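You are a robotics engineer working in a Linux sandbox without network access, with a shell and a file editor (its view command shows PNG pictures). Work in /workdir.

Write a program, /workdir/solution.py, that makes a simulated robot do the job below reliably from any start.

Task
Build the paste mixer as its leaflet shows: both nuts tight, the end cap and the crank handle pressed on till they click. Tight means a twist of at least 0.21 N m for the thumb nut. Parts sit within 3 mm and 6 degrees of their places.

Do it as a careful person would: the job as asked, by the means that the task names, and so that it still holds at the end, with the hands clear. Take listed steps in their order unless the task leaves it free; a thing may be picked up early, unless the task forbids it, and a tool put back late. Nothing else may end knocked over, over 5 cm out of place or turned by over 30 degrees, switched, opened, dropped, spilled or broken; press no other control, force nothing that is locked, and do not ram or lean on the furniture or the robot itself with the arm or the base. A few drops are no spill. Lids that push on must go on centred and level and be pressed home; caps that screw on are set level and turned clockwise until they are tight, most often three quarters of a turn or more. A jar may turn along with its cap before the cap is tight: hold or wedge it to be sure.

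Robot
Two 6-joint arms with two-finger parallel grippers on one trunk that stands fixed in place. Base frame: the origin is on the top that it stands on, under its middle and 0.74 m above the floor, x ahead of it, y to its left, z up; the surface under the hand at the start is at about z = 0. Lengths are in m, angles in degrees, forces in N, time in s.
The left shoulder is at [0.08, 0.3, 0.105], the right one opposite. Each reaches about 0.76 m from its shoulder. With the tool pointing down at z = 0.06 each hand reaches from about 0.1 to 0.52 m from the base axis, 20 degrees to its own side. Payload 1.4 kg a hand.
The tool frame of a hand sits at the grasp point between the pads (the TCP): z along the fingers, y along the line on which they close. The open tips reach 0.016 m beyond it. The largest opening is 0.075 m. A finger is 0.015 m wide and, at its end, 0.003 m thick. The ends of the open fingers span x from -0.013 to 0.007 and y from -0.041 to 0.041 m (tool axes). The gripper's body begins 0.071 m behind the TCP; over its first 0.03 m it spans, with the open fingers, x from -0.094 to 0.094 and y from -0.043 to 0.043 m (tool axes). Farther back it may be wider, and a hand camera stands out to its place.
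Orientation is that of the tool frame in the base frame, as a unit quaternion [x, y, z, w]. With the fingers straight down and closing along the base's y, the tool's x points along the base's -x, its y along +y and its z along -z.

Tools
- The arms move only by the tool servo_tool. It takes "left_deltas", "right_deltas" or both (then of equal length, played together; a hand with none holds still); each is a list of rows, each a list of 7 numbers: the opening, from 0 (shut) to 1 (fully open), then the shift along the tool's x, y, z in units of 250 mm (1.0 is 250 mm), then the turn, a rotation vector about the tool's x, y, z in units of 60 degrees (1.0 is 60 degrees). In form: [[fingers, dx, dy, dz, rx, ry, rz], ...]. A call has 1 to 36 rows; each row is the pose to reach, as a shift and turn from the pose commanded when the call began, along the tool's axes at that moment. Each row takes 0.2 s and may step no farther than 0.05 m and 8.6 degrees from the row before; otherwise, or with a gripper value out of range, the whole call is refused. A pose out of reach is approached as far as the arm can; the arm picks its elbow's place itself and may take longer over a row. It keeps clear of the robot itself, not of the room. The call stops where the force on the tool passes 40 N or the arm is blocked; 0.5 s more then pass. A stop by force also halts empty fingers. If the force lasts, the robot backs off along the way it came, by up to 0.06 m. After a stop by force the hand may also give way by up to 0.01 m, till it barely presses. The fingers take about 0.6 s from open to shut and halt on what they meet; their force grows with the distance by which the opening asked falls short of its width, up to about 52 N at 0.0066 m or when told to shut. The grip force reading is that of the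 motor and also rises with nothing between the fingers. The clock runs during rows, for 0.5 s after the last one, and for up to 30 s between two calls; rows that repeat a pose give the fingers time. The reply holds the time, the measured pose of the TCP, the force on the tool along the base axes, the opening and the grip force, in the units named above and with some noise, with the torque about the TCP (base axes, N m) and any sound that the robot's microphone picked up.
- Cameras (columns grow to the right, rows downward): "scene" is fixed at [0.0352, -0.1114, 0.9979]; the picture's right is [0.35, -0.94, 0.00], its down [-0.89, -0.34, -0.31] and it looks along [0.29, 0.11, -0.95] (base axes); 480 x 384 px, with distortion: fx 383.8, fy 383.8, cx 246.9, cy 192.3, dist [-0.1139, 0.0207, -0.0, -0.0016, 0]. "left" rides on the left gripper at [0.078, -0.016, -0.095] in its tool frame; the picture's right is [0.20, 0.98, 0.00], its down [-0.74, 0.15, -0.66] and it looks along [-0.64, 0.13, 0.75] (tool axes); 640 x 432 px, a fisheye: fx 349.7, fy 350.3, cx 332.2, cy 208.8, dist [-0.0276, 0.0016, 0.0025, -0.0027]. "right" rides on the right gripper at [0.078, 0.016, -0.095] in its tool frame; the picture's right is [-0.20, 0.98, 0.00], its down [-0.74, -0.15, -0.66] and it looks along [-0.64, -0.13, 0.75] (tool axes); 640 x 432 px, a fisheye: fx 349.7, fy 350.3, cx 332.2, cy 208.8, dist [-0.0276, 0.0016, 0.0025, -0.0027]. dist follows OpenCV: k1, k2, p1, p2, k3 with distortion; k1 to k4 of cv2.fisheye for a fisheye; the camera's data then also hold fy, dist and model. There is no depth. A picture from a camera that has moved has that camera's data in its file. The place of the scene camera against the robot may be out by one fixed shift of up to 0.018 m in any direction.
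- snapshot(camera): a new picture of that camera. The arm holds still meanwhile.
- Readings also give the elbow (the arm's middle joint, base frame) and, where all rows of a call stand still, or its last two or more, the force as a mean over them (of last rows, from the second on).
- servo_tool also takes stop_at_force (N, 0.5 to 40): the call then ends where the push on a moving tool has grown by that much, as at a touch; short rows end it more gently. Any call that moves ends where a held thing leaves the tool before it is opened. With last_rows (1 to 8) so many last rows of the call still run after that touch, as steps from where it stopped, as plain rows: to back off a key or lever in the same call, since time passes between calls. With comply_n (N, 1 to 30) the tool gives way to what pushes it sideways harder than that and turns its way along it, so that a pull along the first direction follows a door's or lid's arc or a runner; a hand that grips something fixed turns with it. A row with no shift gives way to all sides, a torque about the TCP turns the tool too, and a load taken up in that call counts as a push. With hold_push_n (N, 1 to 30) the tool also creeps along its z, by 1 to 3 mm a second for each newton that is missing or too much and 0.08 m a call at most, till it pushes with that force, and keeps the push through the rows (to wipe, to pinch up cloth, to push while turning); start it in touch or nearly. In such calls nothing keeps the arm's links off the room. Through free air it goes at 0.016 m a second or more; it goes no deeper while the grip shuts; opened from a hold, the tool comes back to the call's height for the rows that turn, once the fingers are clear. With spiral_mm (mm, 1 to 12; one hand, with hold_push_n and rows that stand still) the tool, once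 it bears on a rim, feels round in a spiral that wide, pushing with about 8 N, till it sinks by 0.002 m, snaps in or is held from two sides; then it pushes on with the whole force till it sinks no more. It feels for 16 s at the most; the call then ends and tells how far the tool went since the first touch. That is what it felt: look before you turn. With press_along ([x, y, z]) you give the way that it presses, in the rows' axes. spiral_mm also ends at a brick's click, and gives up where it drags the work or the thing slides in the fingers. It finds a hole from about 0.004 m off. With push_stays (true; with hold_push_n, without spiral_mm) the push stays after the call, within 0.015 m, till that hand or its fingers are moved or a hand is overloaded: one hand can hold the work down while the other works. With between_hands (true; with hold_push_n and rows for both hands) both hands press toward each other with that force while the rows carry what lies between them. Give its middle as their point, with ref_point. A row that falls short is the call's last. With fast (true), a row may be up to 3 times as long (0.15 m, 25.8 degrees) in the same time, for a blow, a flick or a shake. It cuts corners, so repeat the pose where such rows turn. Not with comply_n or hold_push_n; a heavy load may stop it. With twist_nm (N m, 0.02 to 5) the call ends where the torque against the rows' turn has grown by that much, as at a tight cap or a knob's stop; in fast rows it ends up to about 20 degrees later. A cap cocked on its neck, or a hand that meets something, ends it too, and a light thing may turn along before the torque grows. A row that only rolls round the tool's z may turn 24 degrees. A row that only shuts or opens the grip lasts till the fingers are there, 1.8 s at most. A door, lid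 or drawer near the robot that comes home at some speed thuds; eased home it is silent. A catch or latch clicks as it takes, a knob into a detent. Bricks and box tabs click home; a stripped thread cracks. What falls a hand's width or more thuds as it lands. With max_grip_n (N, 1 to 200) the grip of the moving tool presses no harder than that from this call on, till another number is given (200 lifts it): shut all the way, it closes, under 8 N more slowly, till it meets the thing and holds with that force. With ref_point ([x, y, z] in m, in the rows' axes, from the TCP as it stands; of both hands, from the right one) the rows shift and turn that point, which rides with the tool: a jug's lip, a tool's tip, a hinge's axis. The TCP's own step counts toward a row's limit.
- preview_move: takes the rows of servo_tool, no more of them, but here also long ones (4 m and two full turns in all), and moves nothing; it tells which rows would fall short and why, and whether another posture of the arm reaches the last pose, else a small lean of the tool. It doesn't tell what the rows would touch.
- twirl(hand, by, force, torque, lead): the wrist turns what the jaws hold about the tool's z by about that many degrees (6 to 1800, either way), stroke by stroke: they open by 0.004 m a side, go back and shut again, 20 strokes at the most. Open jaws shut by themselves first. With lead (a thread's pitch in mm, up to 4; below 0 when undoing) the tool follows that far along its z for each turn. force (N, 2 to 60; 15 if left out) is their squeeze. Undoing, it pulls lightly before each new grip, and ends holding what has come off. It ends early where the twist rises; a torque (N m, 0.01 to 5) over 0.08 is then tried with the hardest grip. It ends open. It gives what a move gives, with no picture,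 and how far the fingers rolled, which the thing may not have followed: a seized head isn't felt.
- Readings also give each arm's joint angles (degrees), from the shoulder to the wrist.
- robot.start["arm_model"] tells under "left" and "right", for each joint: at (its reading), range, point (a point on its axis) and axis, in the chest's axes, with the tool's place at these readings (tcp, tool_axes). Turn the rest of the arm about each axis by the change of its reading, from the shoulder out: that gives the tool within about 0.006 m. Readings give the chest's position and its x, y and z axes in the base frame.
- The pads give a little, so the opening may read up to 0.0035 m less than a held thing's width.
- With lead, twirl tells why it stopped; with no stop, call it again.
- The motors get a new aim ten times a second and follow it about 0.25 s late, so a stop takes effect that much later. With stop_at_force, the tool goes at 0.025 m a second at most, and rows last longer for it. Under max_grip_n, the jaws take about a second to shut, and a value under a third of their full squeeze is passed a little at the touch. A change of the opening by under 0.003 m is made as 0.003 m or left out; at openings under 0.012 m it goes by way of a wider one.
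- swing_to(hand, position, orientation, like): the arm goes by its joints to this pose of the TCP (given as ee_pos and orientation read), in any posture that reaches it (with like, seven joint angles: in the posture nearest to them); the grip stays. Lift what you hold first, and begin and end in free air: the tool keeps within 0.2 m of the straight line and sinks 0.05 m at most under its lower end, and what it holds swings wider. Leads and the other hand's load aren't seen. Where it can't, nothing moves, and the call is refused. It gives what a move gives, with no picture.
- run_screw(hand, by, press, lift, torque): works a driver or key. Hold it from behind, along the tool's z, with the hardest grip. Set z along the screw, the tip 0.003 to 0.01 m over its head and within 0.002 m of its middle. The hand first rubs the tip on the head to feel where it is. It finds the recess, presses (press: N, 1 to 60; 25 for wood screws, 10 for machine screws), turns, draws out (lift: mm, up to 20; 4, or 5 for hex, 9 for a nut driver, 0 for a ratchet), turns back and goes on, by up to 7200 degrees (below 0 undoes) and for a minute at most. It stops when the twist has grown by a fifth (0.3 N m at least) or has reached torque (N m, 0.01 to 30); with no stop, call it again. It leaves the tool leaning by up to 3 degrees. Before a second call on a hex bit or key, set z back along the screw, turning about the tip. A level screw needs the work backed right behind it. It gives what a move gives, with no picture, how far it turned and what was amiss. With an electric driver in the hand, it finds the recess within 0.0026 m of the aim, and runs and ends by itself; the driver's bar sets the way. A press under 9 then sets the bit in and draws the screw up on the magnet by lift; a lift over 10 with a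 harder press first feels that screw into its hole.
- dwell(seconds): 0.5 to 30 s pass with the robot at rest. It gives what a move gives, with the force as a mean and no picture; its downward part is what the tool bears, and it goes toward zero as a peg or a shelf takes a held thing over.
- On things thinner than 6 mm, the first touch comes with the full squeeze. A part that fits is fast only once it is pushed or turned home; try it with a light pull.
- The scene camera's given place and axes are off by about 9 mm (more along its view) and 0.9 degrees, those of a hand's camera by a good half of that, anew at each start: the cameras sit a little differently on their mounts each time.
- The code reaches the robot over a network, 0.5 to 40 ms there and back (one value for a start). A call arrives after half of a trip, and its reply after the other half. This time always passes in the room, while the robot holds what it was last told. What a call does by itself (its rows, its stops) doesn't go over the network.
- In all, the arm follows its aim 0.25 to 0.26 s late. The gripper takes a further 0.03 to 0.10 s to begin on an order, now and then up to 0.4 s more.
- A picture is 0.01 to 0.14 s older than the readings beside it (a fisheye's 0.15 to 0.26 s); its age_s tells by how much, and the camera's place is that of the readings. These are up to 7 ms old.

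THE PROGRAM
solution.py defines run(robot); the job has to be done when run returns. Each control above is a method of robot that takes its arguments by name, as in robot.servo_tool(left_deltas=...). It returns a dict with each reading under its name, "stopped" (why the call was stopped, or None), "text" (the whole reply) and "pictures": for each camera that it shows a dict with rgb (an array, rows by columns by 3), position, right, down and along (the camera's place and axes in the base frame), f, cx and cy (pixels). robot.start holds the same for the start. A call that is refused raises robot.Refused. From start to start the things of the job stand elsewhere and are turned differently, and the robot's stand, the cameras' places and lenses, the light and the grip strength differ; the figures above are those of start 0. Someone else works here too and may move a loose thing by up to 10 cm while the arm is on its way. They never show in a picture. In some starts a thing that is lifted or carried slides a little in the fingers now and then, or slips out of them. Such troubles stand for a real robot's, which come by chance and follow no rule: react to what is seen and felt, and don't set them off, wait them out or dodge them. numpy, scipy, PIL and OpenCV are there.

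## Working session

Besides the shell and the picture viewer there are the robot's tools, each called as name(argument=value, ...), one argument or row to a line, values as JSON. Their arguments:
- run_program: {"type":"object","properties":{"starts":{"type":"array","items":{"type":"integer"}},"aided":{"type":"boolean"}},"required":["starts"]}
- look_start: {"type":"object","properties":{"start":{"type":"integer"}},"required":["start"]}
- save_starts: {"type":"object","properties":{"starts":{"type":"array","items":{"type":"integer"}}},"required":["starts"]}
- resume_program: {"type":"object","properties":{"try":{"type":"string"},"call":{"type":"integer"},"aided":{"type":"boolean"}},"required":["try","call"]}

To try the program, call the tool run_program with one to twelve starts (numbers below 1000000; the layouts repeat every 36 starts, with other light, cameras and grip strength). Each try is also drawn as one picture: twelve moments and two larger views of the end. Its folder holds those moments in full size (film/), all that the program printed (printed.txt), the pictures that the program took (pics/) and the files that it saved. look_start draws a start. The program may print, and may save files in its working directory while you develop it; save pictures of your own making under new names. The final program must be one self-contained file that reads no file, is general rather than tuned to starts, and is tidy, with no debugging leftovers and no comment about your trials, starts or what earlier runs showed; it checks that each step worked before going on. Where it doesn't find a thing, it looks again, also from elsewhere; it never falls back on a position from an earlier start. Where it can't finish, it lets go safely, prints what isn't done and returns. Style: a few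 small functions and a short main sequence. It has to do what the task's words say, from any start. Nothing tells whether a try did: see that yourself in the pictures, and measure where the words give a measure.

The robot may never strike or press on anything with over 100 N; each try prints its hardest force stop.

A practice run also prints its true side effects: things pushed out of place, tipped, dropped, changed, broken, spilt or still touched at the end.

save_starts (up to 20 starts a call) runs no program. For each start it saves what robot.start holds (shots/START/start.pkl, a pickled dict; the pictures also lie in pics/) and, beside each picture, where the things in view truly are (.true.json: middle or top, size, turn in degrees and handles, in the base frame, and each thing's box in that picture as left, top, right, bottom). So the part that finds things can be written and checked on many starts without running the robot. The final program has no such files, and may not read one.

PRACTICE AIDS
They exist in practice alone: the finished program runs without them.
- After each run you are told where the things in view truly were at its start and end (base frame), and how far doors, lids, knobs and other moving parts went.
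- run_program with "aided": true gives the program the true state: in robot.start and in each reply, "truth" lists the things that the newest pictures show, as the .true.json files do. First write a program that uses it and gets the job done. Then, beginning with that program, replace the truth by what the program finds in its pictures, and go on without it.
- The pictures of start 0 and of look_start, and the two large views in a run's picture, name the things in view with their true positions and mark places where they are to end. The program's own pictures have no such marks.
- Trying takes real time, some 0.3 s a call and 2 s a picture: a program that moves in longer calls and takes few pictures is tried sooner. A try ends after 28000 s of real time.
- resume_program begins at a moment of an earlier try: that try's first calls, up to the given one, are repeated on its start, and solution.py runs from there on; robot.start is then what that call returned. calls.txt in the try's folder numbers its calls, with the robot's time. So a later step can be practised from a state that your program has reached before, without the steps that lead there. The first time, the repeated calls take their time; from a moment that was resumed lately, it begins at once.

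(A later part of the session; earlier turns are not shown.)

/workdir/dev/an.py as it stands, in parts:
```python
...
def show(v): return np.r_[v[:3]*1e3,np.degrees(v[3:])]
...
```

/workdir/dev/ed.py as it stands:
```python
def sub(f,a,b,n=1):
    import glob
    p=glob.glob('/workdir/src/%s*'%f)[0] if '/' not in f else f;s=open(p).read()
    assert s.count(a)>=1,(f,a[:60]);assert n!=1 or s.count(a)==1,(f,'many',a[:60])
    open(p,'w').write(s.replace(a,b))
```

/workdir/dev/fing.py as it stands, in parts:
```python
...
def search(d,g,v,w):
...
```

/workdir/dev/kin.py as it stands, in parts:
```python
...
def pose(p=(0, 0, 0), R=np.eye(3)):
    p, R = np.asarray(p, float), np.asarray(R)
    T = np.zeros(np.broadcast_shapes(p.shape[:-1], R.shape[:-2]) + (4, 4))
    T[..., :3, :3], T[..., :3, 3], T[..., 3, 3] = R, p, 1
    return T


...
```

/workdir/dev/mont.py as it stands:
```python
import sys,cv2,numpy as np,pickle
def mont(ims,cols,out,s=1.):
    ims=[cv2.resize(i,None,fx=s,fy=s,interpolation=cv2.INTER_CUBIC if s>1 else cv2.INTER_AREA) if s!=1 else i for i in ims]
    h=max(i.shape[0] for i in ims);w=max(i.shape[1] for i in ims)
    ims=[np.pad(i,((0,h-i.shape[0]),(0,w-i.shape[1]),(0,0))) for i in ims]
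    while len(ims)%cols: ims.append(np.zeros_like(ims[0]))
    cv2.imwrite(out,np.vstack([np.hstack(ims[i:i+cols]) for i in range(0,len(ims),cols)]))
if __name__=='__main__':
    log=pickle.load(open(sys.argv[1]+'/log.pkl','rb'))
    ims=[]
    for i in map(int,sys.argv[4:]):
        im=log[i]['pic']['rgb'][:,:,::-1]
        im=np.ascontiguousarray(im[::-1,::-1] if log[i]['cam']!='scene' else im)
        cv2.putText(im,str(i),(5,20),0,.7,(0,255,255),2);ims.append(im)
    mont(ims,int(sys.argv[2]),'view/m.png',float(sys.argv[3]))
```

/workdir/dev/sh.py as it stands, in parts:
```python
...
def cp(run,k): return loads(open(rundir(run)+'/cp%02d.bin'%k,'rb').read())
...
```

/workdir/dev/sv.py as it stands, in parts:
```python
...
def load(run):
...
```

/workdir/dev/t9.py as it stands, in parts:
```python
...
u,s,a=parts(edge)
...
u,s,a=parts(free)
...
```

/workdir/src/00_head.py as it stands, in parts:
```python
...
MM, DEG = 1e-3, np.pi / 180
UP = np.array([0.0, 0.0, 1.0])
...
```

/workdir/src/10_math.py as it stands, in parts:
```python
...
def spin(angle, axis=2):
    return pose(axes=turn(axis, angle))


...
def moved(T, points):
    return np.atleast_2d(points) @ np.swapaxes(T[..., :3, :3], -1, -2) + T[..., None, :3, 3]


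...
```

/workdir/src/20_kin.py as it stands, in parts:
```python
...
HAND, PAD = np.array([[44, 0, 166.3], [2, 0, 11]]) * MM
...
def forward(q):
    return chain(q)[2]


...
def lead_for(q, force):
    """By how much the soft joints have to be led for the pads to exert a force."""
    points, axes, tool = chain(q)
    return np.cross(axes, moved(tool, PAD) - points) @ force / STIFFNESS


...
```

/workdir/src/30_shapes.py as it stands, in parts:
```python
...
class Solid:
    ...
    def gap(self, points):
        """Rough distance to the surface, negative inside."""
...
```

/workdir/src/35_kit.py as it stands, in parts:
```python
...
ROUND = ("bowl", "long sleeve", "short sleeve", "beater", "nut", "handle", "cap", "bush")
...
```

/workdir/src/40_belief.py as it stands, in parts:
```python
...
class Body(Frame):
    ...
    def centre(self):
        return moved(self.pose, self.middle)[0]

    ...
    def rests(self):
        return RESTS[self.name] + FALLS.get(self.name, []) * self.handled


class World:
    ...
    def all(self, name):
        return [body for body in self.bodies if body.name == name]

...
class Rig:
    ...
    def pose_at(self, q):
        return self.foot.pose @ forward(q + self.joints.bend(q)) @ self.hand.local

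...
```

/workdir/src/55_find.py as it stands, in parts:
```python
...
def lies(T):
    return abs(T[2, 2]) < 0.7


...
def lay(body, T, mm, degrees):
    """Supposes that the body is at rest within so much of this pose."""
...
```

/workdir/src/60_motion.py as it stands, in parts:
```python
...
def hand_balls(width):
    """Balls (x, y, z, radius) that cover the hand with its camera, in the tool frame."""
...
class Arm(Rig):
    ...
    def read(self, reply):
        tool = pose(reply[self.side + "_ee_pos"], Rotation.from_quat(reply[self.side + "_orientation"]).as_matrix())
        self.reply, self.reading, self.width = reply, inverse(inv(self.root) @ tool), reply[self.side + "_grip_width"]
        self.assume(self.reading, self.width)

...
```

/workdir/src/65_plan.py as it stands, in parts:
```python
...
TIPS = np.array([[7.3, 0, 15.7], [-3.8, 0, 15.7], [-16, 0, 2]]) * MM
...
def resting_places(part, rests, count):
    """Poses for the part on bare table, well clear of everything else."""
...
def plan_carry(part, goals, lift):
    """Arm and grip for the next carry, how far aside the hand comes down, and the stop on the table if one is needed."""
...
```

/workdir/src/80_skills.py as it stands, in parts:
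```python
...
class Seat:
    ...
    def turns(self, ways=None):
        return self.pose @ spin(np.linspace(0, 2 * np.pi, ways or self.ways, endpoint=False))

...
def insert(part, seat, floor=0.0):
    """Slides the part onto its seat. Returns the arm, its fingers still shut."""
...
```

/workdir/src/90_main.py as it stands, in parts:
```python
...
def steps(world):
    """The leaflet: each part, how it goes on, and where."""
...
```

```bash
cd /workdir && cat dev/pl.py && python3 dev/pl.py 035 82:319-332 && python3 dev/pl.py 035 82:562-576; cat src/20_kin.py
```

```text
"""pl.py RUN start:a-b ..."""
import sys;sys.path.insert(0,'/workdir/dev')
from sh import *
np.set_printoptions(precision=1)
for a in sys.argv[2:]:
    s,r=a.split(':');lo,hi=map(int,r.split('-'));print(a)
    for c,side,aim,q,f,stop,text in pickle.load(open('/workdir/runs/%s_start%s/plays.pkl'%(sys.argv[1],s),'rb')):
        if lo<=c<=hi:print(' '.join(str(x) for x in (c,side[0],np.int32(np.round(q/DEG)),'lag',(aim-q)/DEG,'%.1fmm'%(norm((forward(aim)-forward(q))[:3,3])/MM),'z%.0f'%(forward(q)[2,3]/MM+105),'F',f[:3],'fold %.0f'%(fold(q)/MM),(stop or '')[:20])).replace('  ',' ').replace('  ',' '))
82:319-332
320 l [-53 48 32 70 21 33] lag [-0.6 0.5 -1.8 -1.8 1.7 -0. ] 17.8mm z161 F [-5.3 8. -5.7] fold 165 
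321 l [-53 47 34 68 20 33] lag [-0.6 -0.2 -0.6 -2.6 1.7 -0.1] 18.3mm z156 F [ 3.2 -1.9 0.9] fold 169 
324 l [-53 46 36 67 20 33] lag [-0.6 0.3 -1.5 -2. 2. -0.2] 18.4mm z156 F [ 1.2 0.3 -0.3] fold 173 
325 l [-53 45 38 66 21 33] lag [-0.6 0.5 -1.3 -2. 1.9 -0.2] 16.9mm z156 F [ 4.2 -2.1 2.9] fold 177 
328 l [-53 45 39 65 21 33] lag [-0.6 -0.2 0.3 -3.2 2.1 -0.3] 16.8mm z156 F [ 6.1 -5.6 5.2] fold 179 
329 l [-53 41 47 60 20 32] lag [-0.5 1.5 0.2 -3. 2.3 -0.2] 17.7mm z155 F [3.1 1.7 6.9] fold 196 
330 l [-53 42 45 61 20 33] lag [-0.5 1.5 -0.2 -2.7 1.5 -0.2] 15.7mm z153 F [-4.8 9.2 -0.5] fold 191 
331 l [-53 41 48 59 21 33] lag [-0.6 1.5 0.4 -3.1 1.9 -0.3] 18.0mm z153 F [1.9 0.9 6.9] fold 199 
332 l [-53 41 46 60 21 32] lag [-0.5 2.2 -1.2 -1.9 1.2 -0. ] 16.6mm z153 F [-3.5 7.8 0.8] fold 195 
82:562-576
563 r [ 21 10 87 81 -11 -70] lag [ 0.2 -0.2 -0.7 0.2 0.1 -0.1] 4.5mm z148 F [ 1.7 0. -2.4] fold 175 
564 r [ 21 10 87 81 -11 -71] lag [ 0.3 -0.4 -0.6 -0. 0.3 0.2] 4.8mm z148 F [ 1.2 1.6 -1.8] fold 175 
565 r [ 21 10 87 81 -11 -71] lag [ 0.4 -0.5 -0.5 -0.1 0.3 0.3] 5.4mm z148 F [-0.6 -0.3 -3. ] fold 175 
566 r [ 21 10 87 81 -11 -71] lag [ 0.3 -0.6 -0.6 -0.1 0.2 0.3] 5.8mm z148 F [-0.5 -1.1 -2.6] fold 175 
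567 r [ 21 10 89 79 -11 -71] lag [ 0.3 -0.7 -0.4 -0.1 0.2 0.3] 5.9mm z139 F [ 1.7 0.1 -1.5] fold 178 
568 r [ 22 10 91 77 -11 -71] lag [ 0.3 -0.7 -0.1 -0.4 0.2 0.3] 4.7mm z131 F [ 2. 0.1 -1.5] fold 179 
569 r [ 22 10 93 75 -11 -70] lag [ 0.2 -0.8 -0.3 -0.3 0.2 0.2] 5.4mm z123 F [ 1. 0.1 -2. ] fold 178 
570 r [ 22 10 95 73 -11 -70] lag [ 0.1 -0.8 0.1 -0.5 0.1 0.1] 3.7mm z116 F [2.2 1.1 1.1] fold 176 
571 r [ 22 10 97 72 -11 -70] lag [ 0.1 -0.6 -0.3 -0.3 0. 0.1] 5.2mm z108 F [ 1.3 0.4 -0.9] fold 173 
572 r [ 22 10 98 70 -11 -70] lag [ 0.2 -0.6 -0.3 -0.3 0.1 0.2] 4.6mm z100 F [ 0.9 0.2 -0.3] fold 171 
573 r [ 22 10 100 68 -11 -70] lag [ 0.3 -0.3 -0.3 -0.2 0.4 0.1] 3.8mm z93 F [ 3.9 1.1 -0.1] fold 169 
574 r [ 21 10 101 67 -11 -70] lag [ 0.3 -0.1 -0.3 -0.3 0.2 0.2] 3.6mm z88 F [3.9 1.6 1.9] fold 167 
575 r [ 22 10 101 67 -11 -70] lag [ 0.3 -0. 0.5 -1.2 0.2 0.1] 3.6mm z88 F [2.7 0.2 4. ] fold 167 
576 r [ 21 10 101 67 -11 -70] lag [ 0.1 0.1 -0. -0.1 0. 0.1] 0.7mm z88 F [2.6 1.8 1.8] fold 167 
# ---------------------------------------------------------------- arm kinematics, from the arm's first joint

HIP, UPPER, FORE, NECK, CROOK = 0.02, 0.264, 0.25224, 0.074, 13.76 * DEG
HAND, PAD = np.array([[44, 0, 166.3], [2, 0, 11]]) * MM
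STIFFNESS = np.array([100, 100, 100, 10, 10, 10])
LOW, HIGH = np.radians([[-135, -80, 25, -88, -88, -118], [135, 115, 172, 88, 88, 118]])
MOUNT = {"left": from_twist(np.array([0.0787, -0.0167, -0.0953, -0.5992, -0.488, 1.3038])),
         "right": from_twist(np.array([0.078, 0.0162, -0.0955, -0.5147, -0.6326, 1.69]))}


def chain(q):
    """A point on each joint's axis, each axis, and the tool pose."""
    yaw = turn(2, q[..., 0])
    lean = np.cumsum(q[..., 1:4], -1) - [0, CROOK, 0]
    points = [0 * yaw[..., 0], HIP * yaw[..., 0]]
    for k, length in enumerate((UPPER, FORE, NECK)):
        link = yaw @ turn(1, lean[..., k])
        points.append(points[-1] + length * link[..., 2])
    tool = link @ turn(0, q[..., 4]) @ turn(2, q[..., 5])
    axes = [yaw[..., 2]] + 3 * [yaw[..., 1]] + [link[..., 0], tool[..., 2]]
    return np.stack(points + points[-1:], -2), np.stack(axes, -2), pose(points[-1] + tool @ HAND, tool)


def forward(q):
    return chain(q)[2]


def inverse(T):
    wrist = T[..., :3, 3] - T[..., :3, :3] @ HAND
    R = turn(2, -heading(wrist)) @ T[..., :3, :3]
    lean = np.arctan2(R[..., 0, 2], R[..., 2, 2]) % (2 * np.pi)
    out = norm(wrist[..., :2], axis=-1) - HIP - NECK * np.sin(lean)
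    up = wrist[..., 2] - NECK * np.cos(lean)
    bend = np.arccos(np.clip((out**2 + up**2 - UPPER**2 - FORE**2) / (2 * UPPER * FORE), -1, 1))
    shoulder = np.arctan2(out, up) - np.arctan2(FORE * np.sin(bend), UPPER + FORE * np.cos(bend))
    return np.stack([heading(wrist), shoulder, bend + CROOK, lean - shoulder - bend - CROOK,
                     -np.arcsin(np.clip(R[..., 1, 2], -1, 1)), np.arctan2(R[..., 1, 0], R[..., 1, 1])], -1)


def levers(q):
    """The lever with which the hand's weight bends each joint."""
    points, axes, tool = chain(q)
    weight = points[..., -1:, :] + 0.05 * tool[..., None, :3, 2]
    return np.cross(weight - points, axes)[..., 2]


def lead_for(q, force):
    """By how much the soft joints have to be led for the pads to exert a force."""
    points, axes, tool = chain(q)
    return np.cross(axes, moved(tool, PAD) - points) @ force / STIFFNESS


def fold(q):
    """The gap between the hand and its own upper arm and shoulder; it errs on the safe side."""
    points, _, tool = chain(q)
    balls = np.array([[86, 0, -103, 35], [-6, 0, -84, 50], [-78, 0, -84, 45], [0, 0, 0, 25]]) * MM
    hand, upper = moved(tool, balls[:, :3]) - points[..., 1:2, :], unit(points[..., 2:3, :] - points[..., 1:2, :])
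    beside = hand - upper * np.clip(np.sum(hand * upper, -1, keepdims=True), 0, UPPER)
    return (np.minimum(norm(beside, axis=-1) - 38 * MM, norm(hand, axis=-1) - 80 * MM) - balls[:, 3]).min(-1)


def slack(q):
    return np.minimum(q - LOW, HIGH - q).min(-1)
```

```bash
cd /workdir && python3 dev/pl.py 035 82:313-320 82:414-428 82:520-526 82:550-560; cat > dev/lagdeck.py <<'E'
import sys;sys.path.insert(0,'/workdir/dev')
from sh import *
import re
np.set_printoptions(precision=1)
# lag of the wrist joints against the lever of a weight at the pads, while a given part is lined up
for step in map(int,sys.argv[1:]):
  rows=[]
  for d in sorted(glob.glob('/workdir/runs/03[15]_start*')):
    t=open(d+'/out.txt').read()
    try:
        a=int(re.search(r'\[(\d+)\] === STEP %d '%step,t)[1]);b=int(re.search(r'\[(\d+)\] === STEP %d '%(step+1),t)[1])
        P=pickle.load(open(d+'/plays.pkl','rb'))
    except Exception: continue
    held=[int(x) for x in re.findall(r'\[(\d+)\]\s+held',t) if a<int(x)<b]
    if len(held)<3:continue
    for c,side,aim,q,f,stop,text in P:
        if c==held[-2]-2 or 'start82' in d and c==held[1]-2:
            print(d[-11:],step,side[0],np.int32(q/DEG),'lag',(aim-q)/DEG,'%.1f'%(norm((forward(aim)-forward(q))[:3,3])/MM),'per N',lead_for(q,UP)/DEG,f[3:]*10)
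E
python3 dev/lagdeck.py 3
```

```text
82:313-320
313 l [ 2 21 103 55 37 94] lag [ 0. 0.5 -0.4 0.4 0. 0.1] 1.0mm z30 F [ 0.8 0.3 -0.4] fold 206 
316 l [ 2 21 103 56 37 94] lag [ 0. 0.2 -0.1 -0. 0. -0. ] 0.9mm z30 F [1.4 0.1 1.2] fold 206 
317 l [ 2 20 97 64 37 94] lag [ 0. -0.6 -0.9 0.3 0.3 -0.1] 8.3mm z63 F [ 3.6 1.1 -3. ] fold 206 
320 l [-53 48 32 70 21 33] lag [-0.6 0.5 -1.8 -1.8 1.7 -0. ] 17.8mm z161 F [-5.3 8. -5.7] fold 165 
82:414-428
414 l [ 3 23 102 56 44 95] lag [ 0.1 0.3 0. -0.1 0.2 0.1] 1.5mm z30 F [1. 0.5 1.5] fold 210 
415 l [ 3 22 97 64 44 95] lag [-0.1 -0.8 -0.7 0.3 0.3 -0.1] 8.7mm z62 F [-3. -0.8 -2.9] fold 209 
418 l [-53 41 49 54 24 30] lag [-0.8 0. -1.1 -2. 2.2 0.1] 19.8mm z158 F [-2.9 7.8 -3.5] fold 209 
419 l [-53 40 49 54 24 30] lag [-0.8 -0. -0.2 -2.6 2.2 0. ] 17.8mm z158 F [ 5.1 -2.4 4. ] fold 211 
422 l [-53 40 49 54 24 30] lag [-0.9 0.4 -1.3 -1.9 1.8 -0.3] 18.6mm z157 F [-1.3 4.2 -1.2] fold 210 
423 l [-53 40 50 53 24 30] lag [-0.9 0.4 -0.8 -2.3 1.7 -0.4] 17.3mm z157 F [1.9 0.3 2.6] fold 212 
426 l [-53 40 50 53 24 30] lag [-0.9 0.3 -0.4 -2.6 1.9 -0.3] 17.4mm z157 F [2.5 0.4 2.4] fold 212 
427 l [-53 38 54 50 24 30] lag [-0.9 1.4 0.4 -3.2 1.6 -0.4] 18.3mm z156 F [0.8 1.6 5.1] fold 222 
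428 l [-53 39 53 51 24 30] lag [-0.8 1.5 -0.4 -2.2 0.9 -0.2] 14.9mm z153 F [-1.5 6.2 1.1] fold 220 
82:520-526
520 l [ 25 13 121 7 11 16] lag [ 0.1 0.2 -0. 0.2 0. -0. ] 2.0mm z22 F [-1.3 -0.6 -0.1] fold 164 
521 l [ 25 11 116 17 11 16] lag [ 0.1 -1.1 -0.7 -1.4 0.2 0. ] 17.4mm z47 F [-0.1 0.1 -3.8] fold 151 
524 l [-26 -10 135 42 37 73] lag [-0.4 -0.5 -0.8 0. 1.1 -0.3] 9.4mm z42 F [-2.7 0.6 -3.5] fold 85 
525 l [-26 -8 138 38 37 73] lag [-0.2 -0.4 -0.4 -0.3 1.2 -0.3] 7.8mm z26 F [-0.3 0.2 -1.6] fold 85 
526 l [-26 -8 138 37 37 73] lag [-0.2 -0.4 -0.2 -0.3 1. -0.3] 5.9mm z25 F [-0.1 0.3 -1.7] fold 86 
82:550-560
550 r [ 63 37 78 55 -4 -20] lag [ 0.2 0.5 -0.2 -0. -0.1 -0. ] 3.0mm z20 F [0.8 0. 1.3] fold 176 
551 r [ 63 37 72 63 -4 -20] lag [ 0.2 -0.4 -1.4 0.6 -0.2 0.1] 10.4mm z49 F [ 2.9 5.4 -0.6] fold 158 
554 r [ 21 10 87 82 -11 -70] lag [ 0.3 -0. -1.5 0.6 0.1 -0.1] 7.5mm z150 F [ 0.9 1.1 -1. ] fold 173 
555 r [ 21 10 87 81 -11 -71] lag [ 0.2 -0.1 -1. 0.4 0.1 0. ] 5.5mm z147 F [4.8 0.8 0.8] fold 174 
558 r [ 21 10 87 81 -11 -71] lag [ 0.3 -0.1 -1.2 0.6 0.2 0.1] 5.9mm z147 F [ 1.3 -0.1 -1.9] fold 175 
559 r [ 21 10 87 81 -11 -70] lag [ 0.2 -0.1 -1.3 0.5 0.1 -0.1] 6.6mm z149 F [-0.3 -0.3 -2.9] fold 174 
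560 r [ 21 10 87 81 -11 -70] lag [ 0.2 -0.1 -0.8 0.3 0.1 -0.2] 4.5mm z148 F [ 1.5 -0.5 -0.3] fold 175 
031_start49 3 l [ -15    8   91   82   -3 -103] lag [-0.4 -0.3 -0.5 -0.  -0.5 -0.3] 4.3 per N [ 0.  -0.2 -0.1 -0.   0.2  0. ] [-1.1  0.5 -0.3]
031_start53 3 l [ -22   13   86   82    3 -110] lag [-0.  -0.4 -0.5  0.1  0.2 -0.1] 4.9 per N [ 0.  -0.2 -0.1 -0.   0.3  0. ] [-0.2  0.1 -0.4]
031_start59 3 l [-48  29  59  83   5  44] lag [-0.  -1.5  1.2 -0.7 -0.1 -0.1] 4.9 per N [ 0.  -0.2 -0.1  0.  -0.1  0. ] [ 0.3  0.5 -0.3]
031_start72 3 l [-34  11  86  75   8  54] lag [ 0.2  0.2 -1.   0.7 -0.5  0.2] 4.4 per N [ 0.  -0.2 -0.1 -0.  -0.1  0. ] [-0.2 -0.1 -0.1]
031_start73 3 l [-40  41  41  79  19  52] lag [-0.1 -0.3 -0.7 -0.1  0.1  0.1] 6.1 per N [ 0.  -0.3 -0.2 -0.3  0.1  0. ] [0.1 0.1 0.2]
031_start74 3 l [-42   8  88  78   1  49] lag [ 0.  -0.3 -0.2  0.2 -0.4  0. ] 2.8 per N [ 0.  -0.2 -0.1  0.1 -0.2  0. ] [-0.2  0.3 -0.6]
031_start75 3 l [-46  35  51  80  12  40] lag [-0.  -0.7 -0.5 -0.1  0.2  0.2] 7.3 per N [ 0.  -0.2 -0.2 -0.1  0.1 -0. ] [ 0.3  0.2 -0.2]
031_start76 3 l [-54  38  48  70   8  26] lag [ 0.1 -0.2 -0.9 -0.   0.2  0.2] 7.1 per N [ 0.  -0.3 -0.2 -0.3  0.   0. ] [ 0.1  0.  -0.2]
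031_start77 3 l [-47  35  53  73  14  37] lag [ 0.2 -0.6  0.1 -0.9  0.3 -0.2] 5.7 per N [ 0.  -0.3 -0.2 -0.2  0.1 -0. ] [0.3 0.3 0. ]
031_start78 3 l [-37  18  77  79   0  52] lag [-0.3 -0.3 -0.2  0.3 -0.5 -0.2] 3.1 per N [ 0.  -0.2 -0.1  0.1 -0.2  0. ] [ 0.3 -1.1  0.5]
031_start79 3 l [-46  33  54  81  12  41] lag [ 0.  -0.6 -0.2 -0.5  0.1  0.2] 5.9 per N [ 0.  -0.2 -0.1 -0.1  0.1 -0. ] [0.3 0.2 0.4]
031_start90 3 l [ 13   4  94  77  -3 -78] lag [-0.4 -0.6 -0.1 -0.1  0.5 -0.3] 5.0 per N [ 0.  -0.2 -0.1 -0.   0.2 -0. ] [-0.1  0.1  0. ]
035_start74 3 l [-42   8  88  77   1  49] lag [-0.2 -0.6 -0.2  0.3 -0.3  0. ] 3.9 per N [ 0.  -0.2 -0.1  0.  -0.2  0. ] [ 0.1  0.2 -0.3]
035_start80 3 l [-39  24  69  75  15  46] lag [-0.1  0.1 -1.2  0.2 -0.3 -0.3] 5.6 per N [ 0.  -0.2 -0.2 -0.1  0.1 -0. ] [-0.3  0.7 -0.3]
035_start81 3 l [-36  16  80  78   2  51] lag [ 0.  -0.1 -0.5  0.4 -0.5  0.4] 3.5 per N [ 0.  -0.2 -0.1  0.1 -0.2  0. ] [-0.6  0.  -0.1]
035_start82 3 l [-53  47  34  68  20  32] lag [-0.6 -0.2 -0.6 -2.6  1.7 -0.1] 18.3 per N [ 0.  -0.3 -0.2 -0.5  0.2  0. ] [1.7 0.2 0.4]
035_start82 3 r [ 21  10  87  81 -11 -70] lag [ 0.2 -0.1 -1.   0.4  0.1  0. ] 5.5 per N [ 0.  -0.2 -0.1  0.1  0.   0. ] [-0.5  0.2 -0.2]
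035_start83 3 l [-46  19  76  75   8  41] lag [ 0.3 -0.4 -0.1 -0.  -0.2  0.1] 3.9 per N [ 0.  -0.2 -0.1 -0.  -0.  -0. ] [ 0.3  0.1 -0.4]
035_start84 3 l [-33  20  74  78  15  58] lag [ 0.3  0.2 -0.9  0.1  0.2 -0.1] 4.3 per N [ 0.  -0.2 -0.1 -0.   0.1 -0. ] [ 0.1  0.3 -0.2]
035_start85 3 l [ -12    8   92   80   -3 -100] lag [-0.4 -1.1  0.2  0.1 -0.2 -0.4] 5.3 per N [ 0.  -0.2 -0.1 -0.   0.2  0. ] [0.8 1.  0. ]
035_start86 3 l [-44  14  82  81   2  42] lag [ 0.3 -0.3 -0.2  0.1 -0.4  0.3] 4.1 per N [ 0.  -0.2 -0.1  0.2 -0.1 -0. ] [0.8 0.3 0.6]
035_start87 3 l [-32  19  75  81   5  55] lag [ 0.1 -0.4  0.1 -0.2 -0.4 -0.1] 2.7 per N [ 0.  -0.2 -0.1  0.  -0.1  0. ] [ 0.7  0.3 -0.1]
035_start90 3 l [ 15   5  94  77   0 -76] lag [-0.2 -0.4 -0.2 -0.1  0.3 -0.2] 3.7 per N [ 0.  -0.2 -0.1  0.   0.2 -0. ] [ 0.  -0.2 -0.5]
```

```bash
cd /workdir && cat > dev/lagy.py <<'E'
import sys;sys.path.insert(0,'/workdir/dev')
from sh import *
np.set_printoptions(precision=1)
R=[]
for d in sorted(glob.glob('/workdir/runs/0*_start*')):
    try:P=pickle.load(open(d+'/plays.pkl','rb'))
    except Exception: continue
    for c,side,aim,q,f,stop,text in P:
        root=pose([.06,.3 if side=='left' else -.3,.105]);A,Q=root@forward(aim),root@forward(q)
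        R.append((d[-11:],c,side,A[:3,3],Q[:3,3],q,stop,f))
print(len(R))
for side,sg in (('left',1),('right',-1)):
    r=[x for x in R if x[2]==side]
    y=np.array([x[3][1]*sg for x in r]);l=np.array([(x[4]-x[3])[1]*sg for x in r])
    for lo in np.arange(-.32,-.04,.02):
        m=(y>=lo)&(y<lo+.02)
        if m.any():print(side,'%.2f'%lo,m.sum(),np.percentile(l[m],[5,50,95,100])/MM)
for x in R:
    if x[0]=='035_start82' and x[1] in(320,324,418,422):print(x[3]/MM,(x[4]-x[3])/MM,x[7])
E
python3 dev/lagy.py
```

```text
52752
left -0.32 9 [-1.5  0.3  2.2  2.4]
left -0.30 38 [-0.8  0.4  1.5  1.7]
left -0.28 31 [-1.3  0.2  2.2  2.4]
left -0.26 90 [-1.1  0.8  2.4  3.1]
left -0.24 58 [-1.5 -0.   1.2  2.8]
left -0.22 87 [-1.9  0.3  2.2  2.9]
left -0.20 130 [-1.   0.4  2.3 20. ]
left -0.18 359 [-2.1  0.6 14.8 21.6]
left -0.16 296 [-4.2  0.1  3.4 11.5]
left -0.14 400 [-1.7  0.5  2.1  3.2]
left -0.12 464 [-1.6  0.4  2.1  4.4]
left -0.10 465 [-3.5  0.4  2.2  5.4]
left -0.08 698 [-1.   0.6  2.7  6.4]
left -0.06 677 [-8.   0.4  2.9  8.5]
left -0.04 1318 [-7.4  0.4  3.4  6.6]
right -0.32 2 [0.1 0.4 0.7 0.7]
right -0.30 32 [-0.3  0.8  3.5  5.6]
right -0.28 59 [-1.1  0.   1.7  2.6]
right -0.26 83 [-0.1  1.3  2.8  5.8]
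right -0.24 394 [-0.7  0.7  2.6  7.2]
right -0.22 234 [-5.3  0.4  5.9 10.5]
right -0.20 356 [-14.4   0.4   2.1   6. ]
right -0.18 182 [-2.7  0.5  2.3  4.9]
right -0.16 323 [-0.7  0.6  2.1  6.7]
right -0.14 352 [-0.4  0.9  2.   3.4]
right -0.12 624 [-0.9  0.5  2.5  5.9]
right -0.10 785 [-3.5  0.5  2.5  6.5]
right -0.08 567 [-1.6  0.3  2.1  5.1]
right -0.06 314 [-7.1  0.5  2.3  3.3]
right -0.04 925 [-1.3  0.7  2.3  5. ]
[ 347.5 -164.5  170.5] [ 2.8 14.6 -9.7] [-5.3  8.  -5.7 -0.  -0.  -0. ]
[ 346.6 -164.6  166.3] [  3.4  14.8 -10.3] [ 1.2  0.3 -0.3  0.2 -0.   0.1]
[ 345.9 -177.1  169.8] [  6.   14.4 -12.1] [-2.9  7.8 -3.5 -0.1 -0.1  0.1]
[ 345.8 -177.5  166.1] [ 5.6 15.  -9.4] [-1.3  4.2 -1.2 -0.  -0.1 -0. ]
```

```bash
cd /workdir && grep BOWL runs/035_start82/out.txt; cat > dev/g82.py <<'E'
import sys;sys.path.insert(0,'/workdir/dev')
from sh import *
np.set_printoptions(precision=1)
for d in sorted(glob.glob('/workdir/runs/03[15]_start*')):
    import re
    t=open(d+'/out.txt').read()
    out=[]
    for step in range(3,18):
        try:
            a=int(re.search(r'\[(\d+)\] === STEP %d '%step,t)[1]);m=re.search(r'\[(\d+)\] === STEP %d '%(step+1),t);b=int(m[1]) if m else 10**6
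            w=cp(d,min(step+1,17)) if m or step==17 else cp(d,step)
        except Exception: continue
        bowl=w.all('bowl')[0];best=(99,)
        for c,side,aim,q,f,stop,text in pickle.load(open(d+'/plays.pkl','rb')):
            if a<=c<=b:
                arm=w.arms[side=='right'];T=arm.pose_at(q)
                if norm(T[:2,3]-bowl.centre[:2])>.25:continue
                m=re.search(r'grip_width\D+([\d.]+)',text);wd=float(m[1]) if m else .054
                B=hand_balls(wd);pts=moved(inv(bowl.pose)@T,B[:,:3]);g=np.min([s.gap(pts) for s in bowl.solids],0)-B[:,3]
                if g.min()/MM<best[0]:best=(g.min()/MM,c,B[g.argmin(),:3]/MM)
        if best[0]<8:out.append('%d: %.1f@%d z%.0f'%(step,best[0],best[1],best[2][2]))
    print(d[-11:],' | '.join(out))
print(text[:600])
E
python3 dev/g82.py
```

```text
[245] BOWL [-1. 1.] -102.0 [ 348. -193.] 89.0 0
[247] BOWL [-2. 0.] -102.0 [ 348. -193.] 89.0 0
[248] BOWL [-1. 0.] -102.0 [ 348. -193.] 89.0 0
[258] BOWL [-2. 0.] -102.0 [ 348. -193.] 89.0 0
[259] BOWL [-4. -1.] -102.0 [ 348. -193.] 89.0 0
[262] BOWL [-3. 0.] -102.0 [ 348. -193.] 89.0 0
[263] BOWL [-3. -1.] -102.0 [ 348. -193.] 89.0 0
[276] BOWL [-2. -1.] -102.0 [ 348. -193.] 89.0 0
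[278] BOWL [-1. -1.] -102.0 [ 348. -193.] 89.0 0
[280] BOWL [-2. -2.] -102.0 [ 348. -193.] 89.0 0
[290] BOWL [ 0. -2.] -101.0 [ 348. -193.] 89.0 0
[291] BOWL [-1. -2.] -101.0 [ 348. -193.] 89.0 0
[294] BOWL [ 0. -2.] -101.0 [ 348. -193.] 89.0 0
[296] BOWL [ 0. -1.] -101.0 [ 348. -193.] 89.0 0
[574] BOWL [ 0. -4.] -104.0 [ 348. -193.] 89.0 0
031_start49 3: 4.4@370 z14
031_start53 3: 4.2@345 z14 | 17: 7.5@1079 z-84
031_start59 
031_start72 3: 6.3@323 z14
031_start73 
031_start74 
031_start75 
031_start76 3: 4.6@317 z14
031_start77 3: 3.8@336 z14 | 17: 2.8@1071 z-78
031_start78 3: 5.3@340 z14 | 17: 2.2@1076 z-105
031_start79 3: 5.9@335 z14
031_start90 3: 4.0@354 z14
035_start74 
035_start80 3: 7.2@335 z14
035_start81 3: 4.1@316 z14
035_start82 
035_start83 3: 4.2@395 z14
035_start84 3: 4.5@352 z14
035_start85 3: 1.3@313 z14
035_start86 3: 6.7@315 z14
035_start87 
035_start90 3: 5.1@349 z14
t: 1444.2
left_ee_pos: [0.1697, 0.3519, 0.2043]
left_orientation: [-0.207, 0.955, 0.045, 0.206]
left_force: [-1.3, 1.8, 2.6]
left_moment: [-0.01, -0.03, -0.08]
left_grip_width: 0.03
left_grip_force: 0.0
left_joint angles: [-25.6, -40.3, 0.0, 111.7, 84.3, 89.5, -1.0]
left_elbow: [-0.076, 0.2349, 0.3062]
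right_ee_pos: [0.1715, -0.353, 0.2027]
right_orientation: [0.211, 0.955, -0.044, 0.205]
right_force: [0.2, 0.6, -0.2]
right_moment: [0.03, 0.02, -0.03]
right_grip_width: 0.0359
right_grip_force: 0.1
right_joint angles: [-25.7, -40.0, 0.0, 112.1, 83.7, 89.6, -0.7]
right_elbow: [-0.0751, -0.2351, 
```

```bash
cd /workdir && sed -i "s/r'grip_width/side+r'_grip_width/; /^print(text/d" dev/g82.py && python3 dev/g82.py; cat src/30_shapes.py | sed -n 1,75p
```

```text
031_start49 3: 4.4@370 z14
031_start53 3: 4.2@345 z14 | 17: 7.5@1079 z-84
031_start59 
031_start72 3: 6.3@323 z14
031_start73 
031_start74 
031_start75 
031_start76 3: 4.6@317 z14
031_start77 3: 3.8@336 z14 | 17: 2.8@1071 z-78
031_start78 3: 5.3@340 z14 | 17: 2.2@1076 z-105
031_start79 3: 5.9@335 z14
031_start90 3: 4.0@354 z14
035_start74 
035_start80 3: 7.2@335 z14
035_start81 3: 4.1@316 z14
035_start82 
035_start83 3: 4.2@395 z14
035_start84 3: 4.5@352 z14
035_start85 3: 1.3@313 z14
035_start86 3: 6.7@315 z14
035_start87 
035_start90 3: 5.1@349 z14
# ---------------------------------------------------------------- shapes, in mm

GREY, BLACK, SHADE, GLOSS = (110, 110, 110), (38, 38, 40), (70, 70, 66), None
WHITE, PAPER, IVORY, WOOD = (165, 165, 160), (145, 145, 140), (160, 155, 135), (135, 90, 50)
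RED, GREEN, BLUE = (145, 45, 42), (50, 100, 62), (35, 70, 125)
BRASS, BRONZE, YELLOW = (155, 122, 45), (112, 66, 22), (170, 140, 28)


def rounded(length, width, radius, x=0.0):
    """Outline of a rectangle with round corners."""
    count = int(np.clip(3 + 0.6 * radius, 3, 16))
    angle = (np.arange(4 * count) + 0.5) / count * np.pi / 2
    ray = np.c_[np.cos(angle), np.sin(angle)]
    return [x, 0] + np.sign(ray) * [length / 2 - radius, width / 2 - radius] + radius * ray


def disc(diameter, x=0.0):
    return rounded(diameter, diameter, diameter / 2, x)


def box(length, width, x=0.0):
    return np.array([[1, 1], [-1, 1], [-1, -1], [1, -1]]) * [length / 2, width / 2] + [x, 0]


def cog(teeth, tooth):
    flank = np.array(tooth) + [1.5 * teeth, 0]
    tooth = np.vstack([flank * [1, -1], flank[::-1]])
    return np.vstack([tooth @ turn(2, -2 * np.pi * k / teeth)[:2, :2] for k in range(teeth)])


class Solid:
    """An outline with holes, swept through the heights z, where it may be scaled and shifted."""

    def __init__(self, paint, z, *loops, scale=1.0, shift=0.0):
        self.paint, self.z = paint, np.array(z) * MM
        self.args = (paint, z, *loops), dict(scale=scale, shift=shift)  #DEV
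        self.scale, self.shift = (np.ones((2, len(z))) * scale).T, (np.ones((2, len(z))) * shift).T * MM
        loops = [loop[::-1 if k else 1] * MM for k, loop in enumerate(loops)]
        self.corner, self.cell = loops[0].min(0) - 2 * MM, max(0.25 * MM, np.ptp(loops[0], axis=0).max() / 700)
        self.mask = np.zeros(((np.ptp(loops[0], axis=0) + 4 * MM) / self.cell).astype(int)[::-1], np.uint8)
        cv2.fillPoly(self.mask, [np.int32(np.round((loop - self.corner) / self.cell)) for loop in loops], 1)
        outer, inner = (cv2.distanceTransform(m, cv2.DIST_L2, 5) for m in (1 - self.mask, self.mask))
        self.field = (outer - inner) * self.cell
        skins = [np.dstack([loop * self.scale[:, None] + self.shift[:, None], np.outer(self.z, np.ones(len(loop)))])
                 for loop in loops]
        self.low, self.high = skins[0].min((0, 1)), skins[0].max((0, 1))
        edges = np.vstack([self.edges_of(skin) for skin in skins])
        step = np.clip(norm(self.high - self.low) / 30, 1.5 * MM, 3.5 * MM)
        counts = np.maximum(1, np.round(norm(edges[:, 1], axis=1) / step)).astype(int)
        edges = np.repeat(edges, counts, 0)
        self.points = edges[:, 0] + edges[:, 1] * np.concatenate([(np.arange(n) + 0.5) / n for n in counts])[:, None]
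        self.tangents, self.faces = edges[:, 1] / np.repeat(counts, counts)[:, None], edges[:, 2:]

    @staticmethod
    def edges_of(skin):
        """Each edge of a swept loop: its start, its run and the normals of the two faces that meet there."""
        around, upward = np.roll(skin, -1, 1) - skin, np.diff(skin, axis=0)
        wall = unit(np.cross(around[:-1], upward))
        faces = np.vstack([0 * wall[:1] - UP, wall, 0 * wall[:1] + UP])
        rings = np.stack([skin, around, faces[:-1], faces[1:]], 2)
        ribs = np.stack([skin[:-1], upward, wall, np.roll(wall, 1, 1)], 2)
        return np.vstack([rings, ribs]).reshape(-1, 4, 3)

    def outline(self, eye):
        """Points, tangents and outward normals of the silhouette."""
        sight = eye - self.points
        on = np.einsum("nij,nj->ni", self.faces, sight).prod(1) < 0
        normals = unit(np.cross(self.tangents[on], sight[on]))
        normals *= np.sign(np.sum(normals * self.faces[on].sum(1), 1, keepdims=True))
        return self.points[on], self.tangents[on], normals

    def gap(self, points):
        """Rough distance to the surface, negative inside."""
        z = points[..., 2]
        scale, shift = (np.stack([np.interp(z, self.z, v) for v in a.T], -1) for a in (self.scale, self.shift))
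```

```bash
cd /workdir && cat > dev/g82b.py <<'E'
import sys;sys.path.insert(0,'/workdir/dev')
from sh import *
np.set_printoptions(precision=1)
d='/workdir/runs/035_start82';w=cp(d,4);bowl=w.all('bowl')[0];base=w.all('base')[0]
print(bowl.known,bowl.fitted,show(inv(base.pose)@bowl.pose))
for c,side,aim,q,f,stop,text in pickle.load(open(d+'/plays.pkl','rb')):
    if 571<=c<=578:
        arm=w.arms[side=='right'];T=inv(base.pose)@arm.pose_at(q)
        B=hand_balls(.0536);pts=moved(inv(bowl.pose)@base.pose@T,B[:,:3]);g=np.min([s.gap(pts) for s in bowl.solids],0)-B[:,3]
        print(c,'pad',moved(T,PAD)[0]/MM,'z',T[:3,2]*100,'x',T[:3,0]*100,'gap %.1f'%(g.min()/MM),B[g.argmin()]/MM,moved(T,B[g.argmin(),:3])/MM,'tips',moved(T,TIPS+[0,.027,0])[1]/MM,moved(T,TIPS-[0,.027,0])[1]/MM)
E
python3 dev/g82b.py; sed -n 75,110p src/30_shapes.py; grep -c . runs/035_start82/calls.txt; sed -n '570,578p' runs/035_start82/calls.txt | cut -c1-200
```

```text
True True [ 0.3 -0.5 16.   0.  -0.  60. ]
571 pad [-0.9 -0.4 98.9] z [-19.5  -0.4 -98.1] x [ 98.1   0.2 -19.5] gap 31.1 [  6.3 -28.1  14.5   1.4] [[ 2.6 27.7 94.6]] tips [ -7.4 -27.4  95.6] [-7.6 26.6 95.4]
572 pad [-1.   0.2 91.4] z [-19.8  -0.2 -98. ] x [ 98.    0.2 -19.8] gap 23.6 [  6.3 -28.1  14.5   1.4] [[ 2.5 28.3 87.1]] tips [ -7.5 -26.9  87.9] [-7.6 27.1 87.9]
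573 pad [-1.   0.3 84.8] z [-20.3   0.1 -97.9] x [ 97.9   0.  -20.3] gap 17.0 [ 6.3 28.1 14.5  1.4] [[  2.5 -27.8  80.5]] tips [ -7.6 -26.7  81.4] [-7.6 27.3 81.4]
574 pad [-0.1  0.2 79.5] z [-20.1   0.4 -98. ] x [ 98.    0.  -20.1] gap 11.7 [ 6.3 28.1 14.5  1.4] [[  3.4 -27.9  75.1]] tips [ -6.7 -26.8  76. ] [-6.7 27.2 76.2]
575 pad [-0.6  0.1 79.3] z [-20.1   0.4 -98. ] x [ 98.    0.  -20.1] gap 11.5 [ 6.3 28.1 14.5  1.4] [[  2.9 -28.   74.9]] tips [ -7.3 -26.9  75.8] [-7.2 27.1 76. ]
576 pad [ 0.1  0.  79.5] z [-20.1   0.4 -98. ] x [ 98.    0.  -20.1] gap 11.7 [ 6.3 28.1 14.5  1.4] [[  3.6 -28.1  75.1]] tips [ -6.5 -27.   76. ] [-6.5 27.  76.2]
577 pad [  0.4  -1.3 111.2] z [-20.1  -0.1 -98. ] x [ 98.   -0.  -20.1] gap 43.4 [  6.3 -28.1  14.5   1.4] [[  3.9  26.8 106.9]] tips [ -6.3 -28.3 107.8] [ -6.3  25.7 107.7]
        scale, shift = (np.stack([np.interp(z, self.z, v) for v in a.T], -1) for a in (self.scale, self.shift))
        cell = ((points[..., :2] - shift) / scale - self.corner) / self.cell
        near = np.clip(cell, 0, np.array(self.field.shape[::-1]) - 1)
        index = np.round(near).astype(int)
        flat = self.field[index[..., 1], index[..., 0]] * scale.min(-1) + norm((cell - near) * scale, axis=-1) * self.cell
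        tall = np.maximum(self.z[0] - z, z - self.z[-1])
        return np.where((flat > 0) & (tall > 0), np.hypot(flat, tall), np.maximum(flat, tall))

    def hit(self, eye, points):
        """Where the rays from the eye through the points first meet the solid; 1 is at the point."""
        rays = points - eye + 1e-12
        a, b = (self.low - eye) / rays, (self.high - eye) / rays
        enter, leave = np.maximum(np.minimum(a, b).max(1), 0), np.maximum(a, b).min(1)
        out, meets = np.full(len(points), np.inf), enter < leave
        if meets.any():
            along = np.linspace(enter[meets] + 1e-5, leave[meets] - 1e-5, 14, axis=1)
            out[meets] = np.where(self.gap(eye + along[..., None] * rays[meets, None]) < 0, along, np.inf).min(1)
        return out


class Glass(Solid):
    """A glass rim shows as a dark band where its wall is seen edge-on, and not at all elsewhere."""

    def outline(self, eye):
        points, tangents, normals = super().outline(eye)
        out, sight = unit(points * [1, 1, 0]), eye - points
        slope = np.sum(sight * out, 1) / sight[:, 2]
        on = np.abs(slope - 0.05) < 0.5
        return (points + 5 * MM * np.maximum(slope, 0)[:, None] * out)[on], tangents[on], normals[on]


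def lathe(paint, z, diameters, x=0.0, bore=0.0):
    """A round solid; the bore is a share of the diameter."""
    most = max(diameters)
    loops = [disc(most)] + ([disc(most * bore)] if bore else [])
    return Solid(paint, z, *loops, scale=np.array(diameters) / most, shift=[[x], [0]])
1171
570 660.8 s servo_tool
571 661.7 s servo_tool
572 662.8 s servo_tool
573 663.9 s servo_tool
574 664.9 s servo_tool
575 665.8 s servo_tool
576 666.5 s servo_tool
577 667.8 s servo_tool
578 668.8 s dwell
```

```bash
cd /workdir && cat dev/ed.py && cat > dev/inv.py <<'E'
import sys;sys.path.insert(0,'/workdir/dev')
from sh import *
rng=np.random.default_rng(1)
name,k,step=sys.argv[1],int(sys.argv[2]),int(sys.argv[3])
for run in ('035_start80','035_start81','035_start83','035_start85','035_start86','035_start90'):
  for rep in range(2):
    try:w=cp(run,step)
    except Exception: continue
    st=[s for s in zip(range(step+1),steps(w))][-1][1];seat=st[2]
    part=[b for b in w.all(name) if not b.fitted][0];part.handled=True
    base=w.all('base')[0]
    P=resting_places(part,[part.rests[k]],200);P=P[np.argsort(norm(P[:,:2,3]-base.centre[:2],axis=1))][rng.integers(40)]
    lay(part,P,1,1);t=time.time();print(run,np.int32(P[:2,3]/MM),end=' ')
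    for _ in range(4):
        try:
            find=lambda p:None
            arm,held,aside,stop=plan_carry(part,seat.turns(),seat.depth)
        except Setback as e: print(e);break
        if stop is None:break
        print('    ->',np.int32(stop[:2,3]/MM),'z%.1f'%stop[2,2],'hand tilt %.0f roll %.0f'%(np.arccos(-(stop@held)[2,2])/DEG,(stop@held)[2,1]/DEG),end=' ');lay(part,stop,1,1)
    print('   %.0f s'%(time.time()-t))
E
python3 - <<'E'
import sys;sys.path.insert(0,'/workdir/dev')
from ed import sub
sub('65','stops = stop @ spin(np.arange(8 if part.name in ROUND and not lies(stop) else 1) * np.pi / 4)','stops = stop @ spin(np.arange(8 if part.name in ROUND and not (lies(stop) and lies(T)) else 1) * np.pi / 4)')
E
timeout 550 python3 dev/inv.py nut 2 13
```

```text
def sub(f,a,b,n=1):
    import glob
    p=glob.glob('/workdir/src/%s*'%f)[0] if '/' not in f else f;s=open(p).read()
    assert s.count(a)>=1,(f,a[:60]);assert n!=1 or s.count(a)==1,(f,'many',a[:60])
    open(p,'w').write(s.replace(a,b))
035_start80 [437 199] plan nut left cost 26.5 stop 5 tilt 132 aside -16
    -> [ 263 -153] z0.0 hand tilt 42 roll -4 plan nut right cost 11.2  2 tilt 66 aside 0
   14 s
035_start80 [187  92] plan nut right cost 17.3 stop 5 tilt 132 aside -0
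    -> [ 244 -185] z0.0 hand tilt 42 roll 2 plan nut right cost 5.2  2 tilt 55 aside 0
   19 s
035_start81 [452 297] plan nut left cost 15.8 stop 6 tilt 130 aside 4
    -> [235 480] z0.0 hand tilt 40 roll -0 plan nut left cost 3.8  2 tilt 42 aside 0
   9 s
035_start81 [185 249] plan nut right cost 23.9 stop 4 tilt 131 aside 13
    -> [ 239 -282] z0.0 hand tilt 42 roll 7 plan nut right cost 7.1  5 tilt 67 aside 0
   14 s
035_start83 [435  64] plan nut left cost 17.1 stop 4 tilt 132 aside 0
    -> [372 331] z0.0 hand tilt 42 roll 1 plan nut left cost 4.9  2 tilt 53 aside 0
   11 s
035_start83 [420 112] plan nut right cost 20.6 stop 4 tilt 131 aside 0
    -> [ 238 -310] z0.0 hand tilt 41 roll -3 plan nut right cost 5.8  2 tilt 58 aside 0
   13 s
035_start85 [290  57] plan nut left cost 16.8 stop 5 tilt 130 aside 0
    -> [196 380] z0.0 hand tilt 40 roll 2 plan nut left cost 5.6  3 tilt 58 aside 0
   18 s
035_start85 [217  59] plan nut right cost 14.9 stop 7 tilt 132 aside 0
    -> [349 -91] z0.0 hand tilt 42 roll -2 plan nut left cost 2.9  2 tilt 43 aside 0
   18 s
035_start86 [177  14] plan nut right cost 15.2 stop 5 tilt 130 aside -0
    -> [168 -29] z0.0 hand tilt 40 roll 2 plan nut left cost 3.0  2 tilt 41 aside 0
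   17 s
035_start86 [170 192] plan nut right cost 17.3 stop 6 tilt 131 aside -0
    -> [ 207 -128] z0.0 hand tilt 41 roll -2 plan nut left cost 2.6  2 tilt 41 aside 0
   15 s
035_start90 [260 497] plan nut left cost 16.3 stop 5 tilt 132 aside -0
    -> [161 524] z0.0 hand tilt 42 roll 0 plan nut left cost 4.6  2 tilt 52 aside 0
   10 s
035_start90 [237 437] plan nut left cost 23.1 stop 4 tilt 131 aside 0
    -> [306 -84] z0.0 hand tilt 41 roll -2 plan nut left cost 8.5  2 tilt 75 aside 0
   14 s
```

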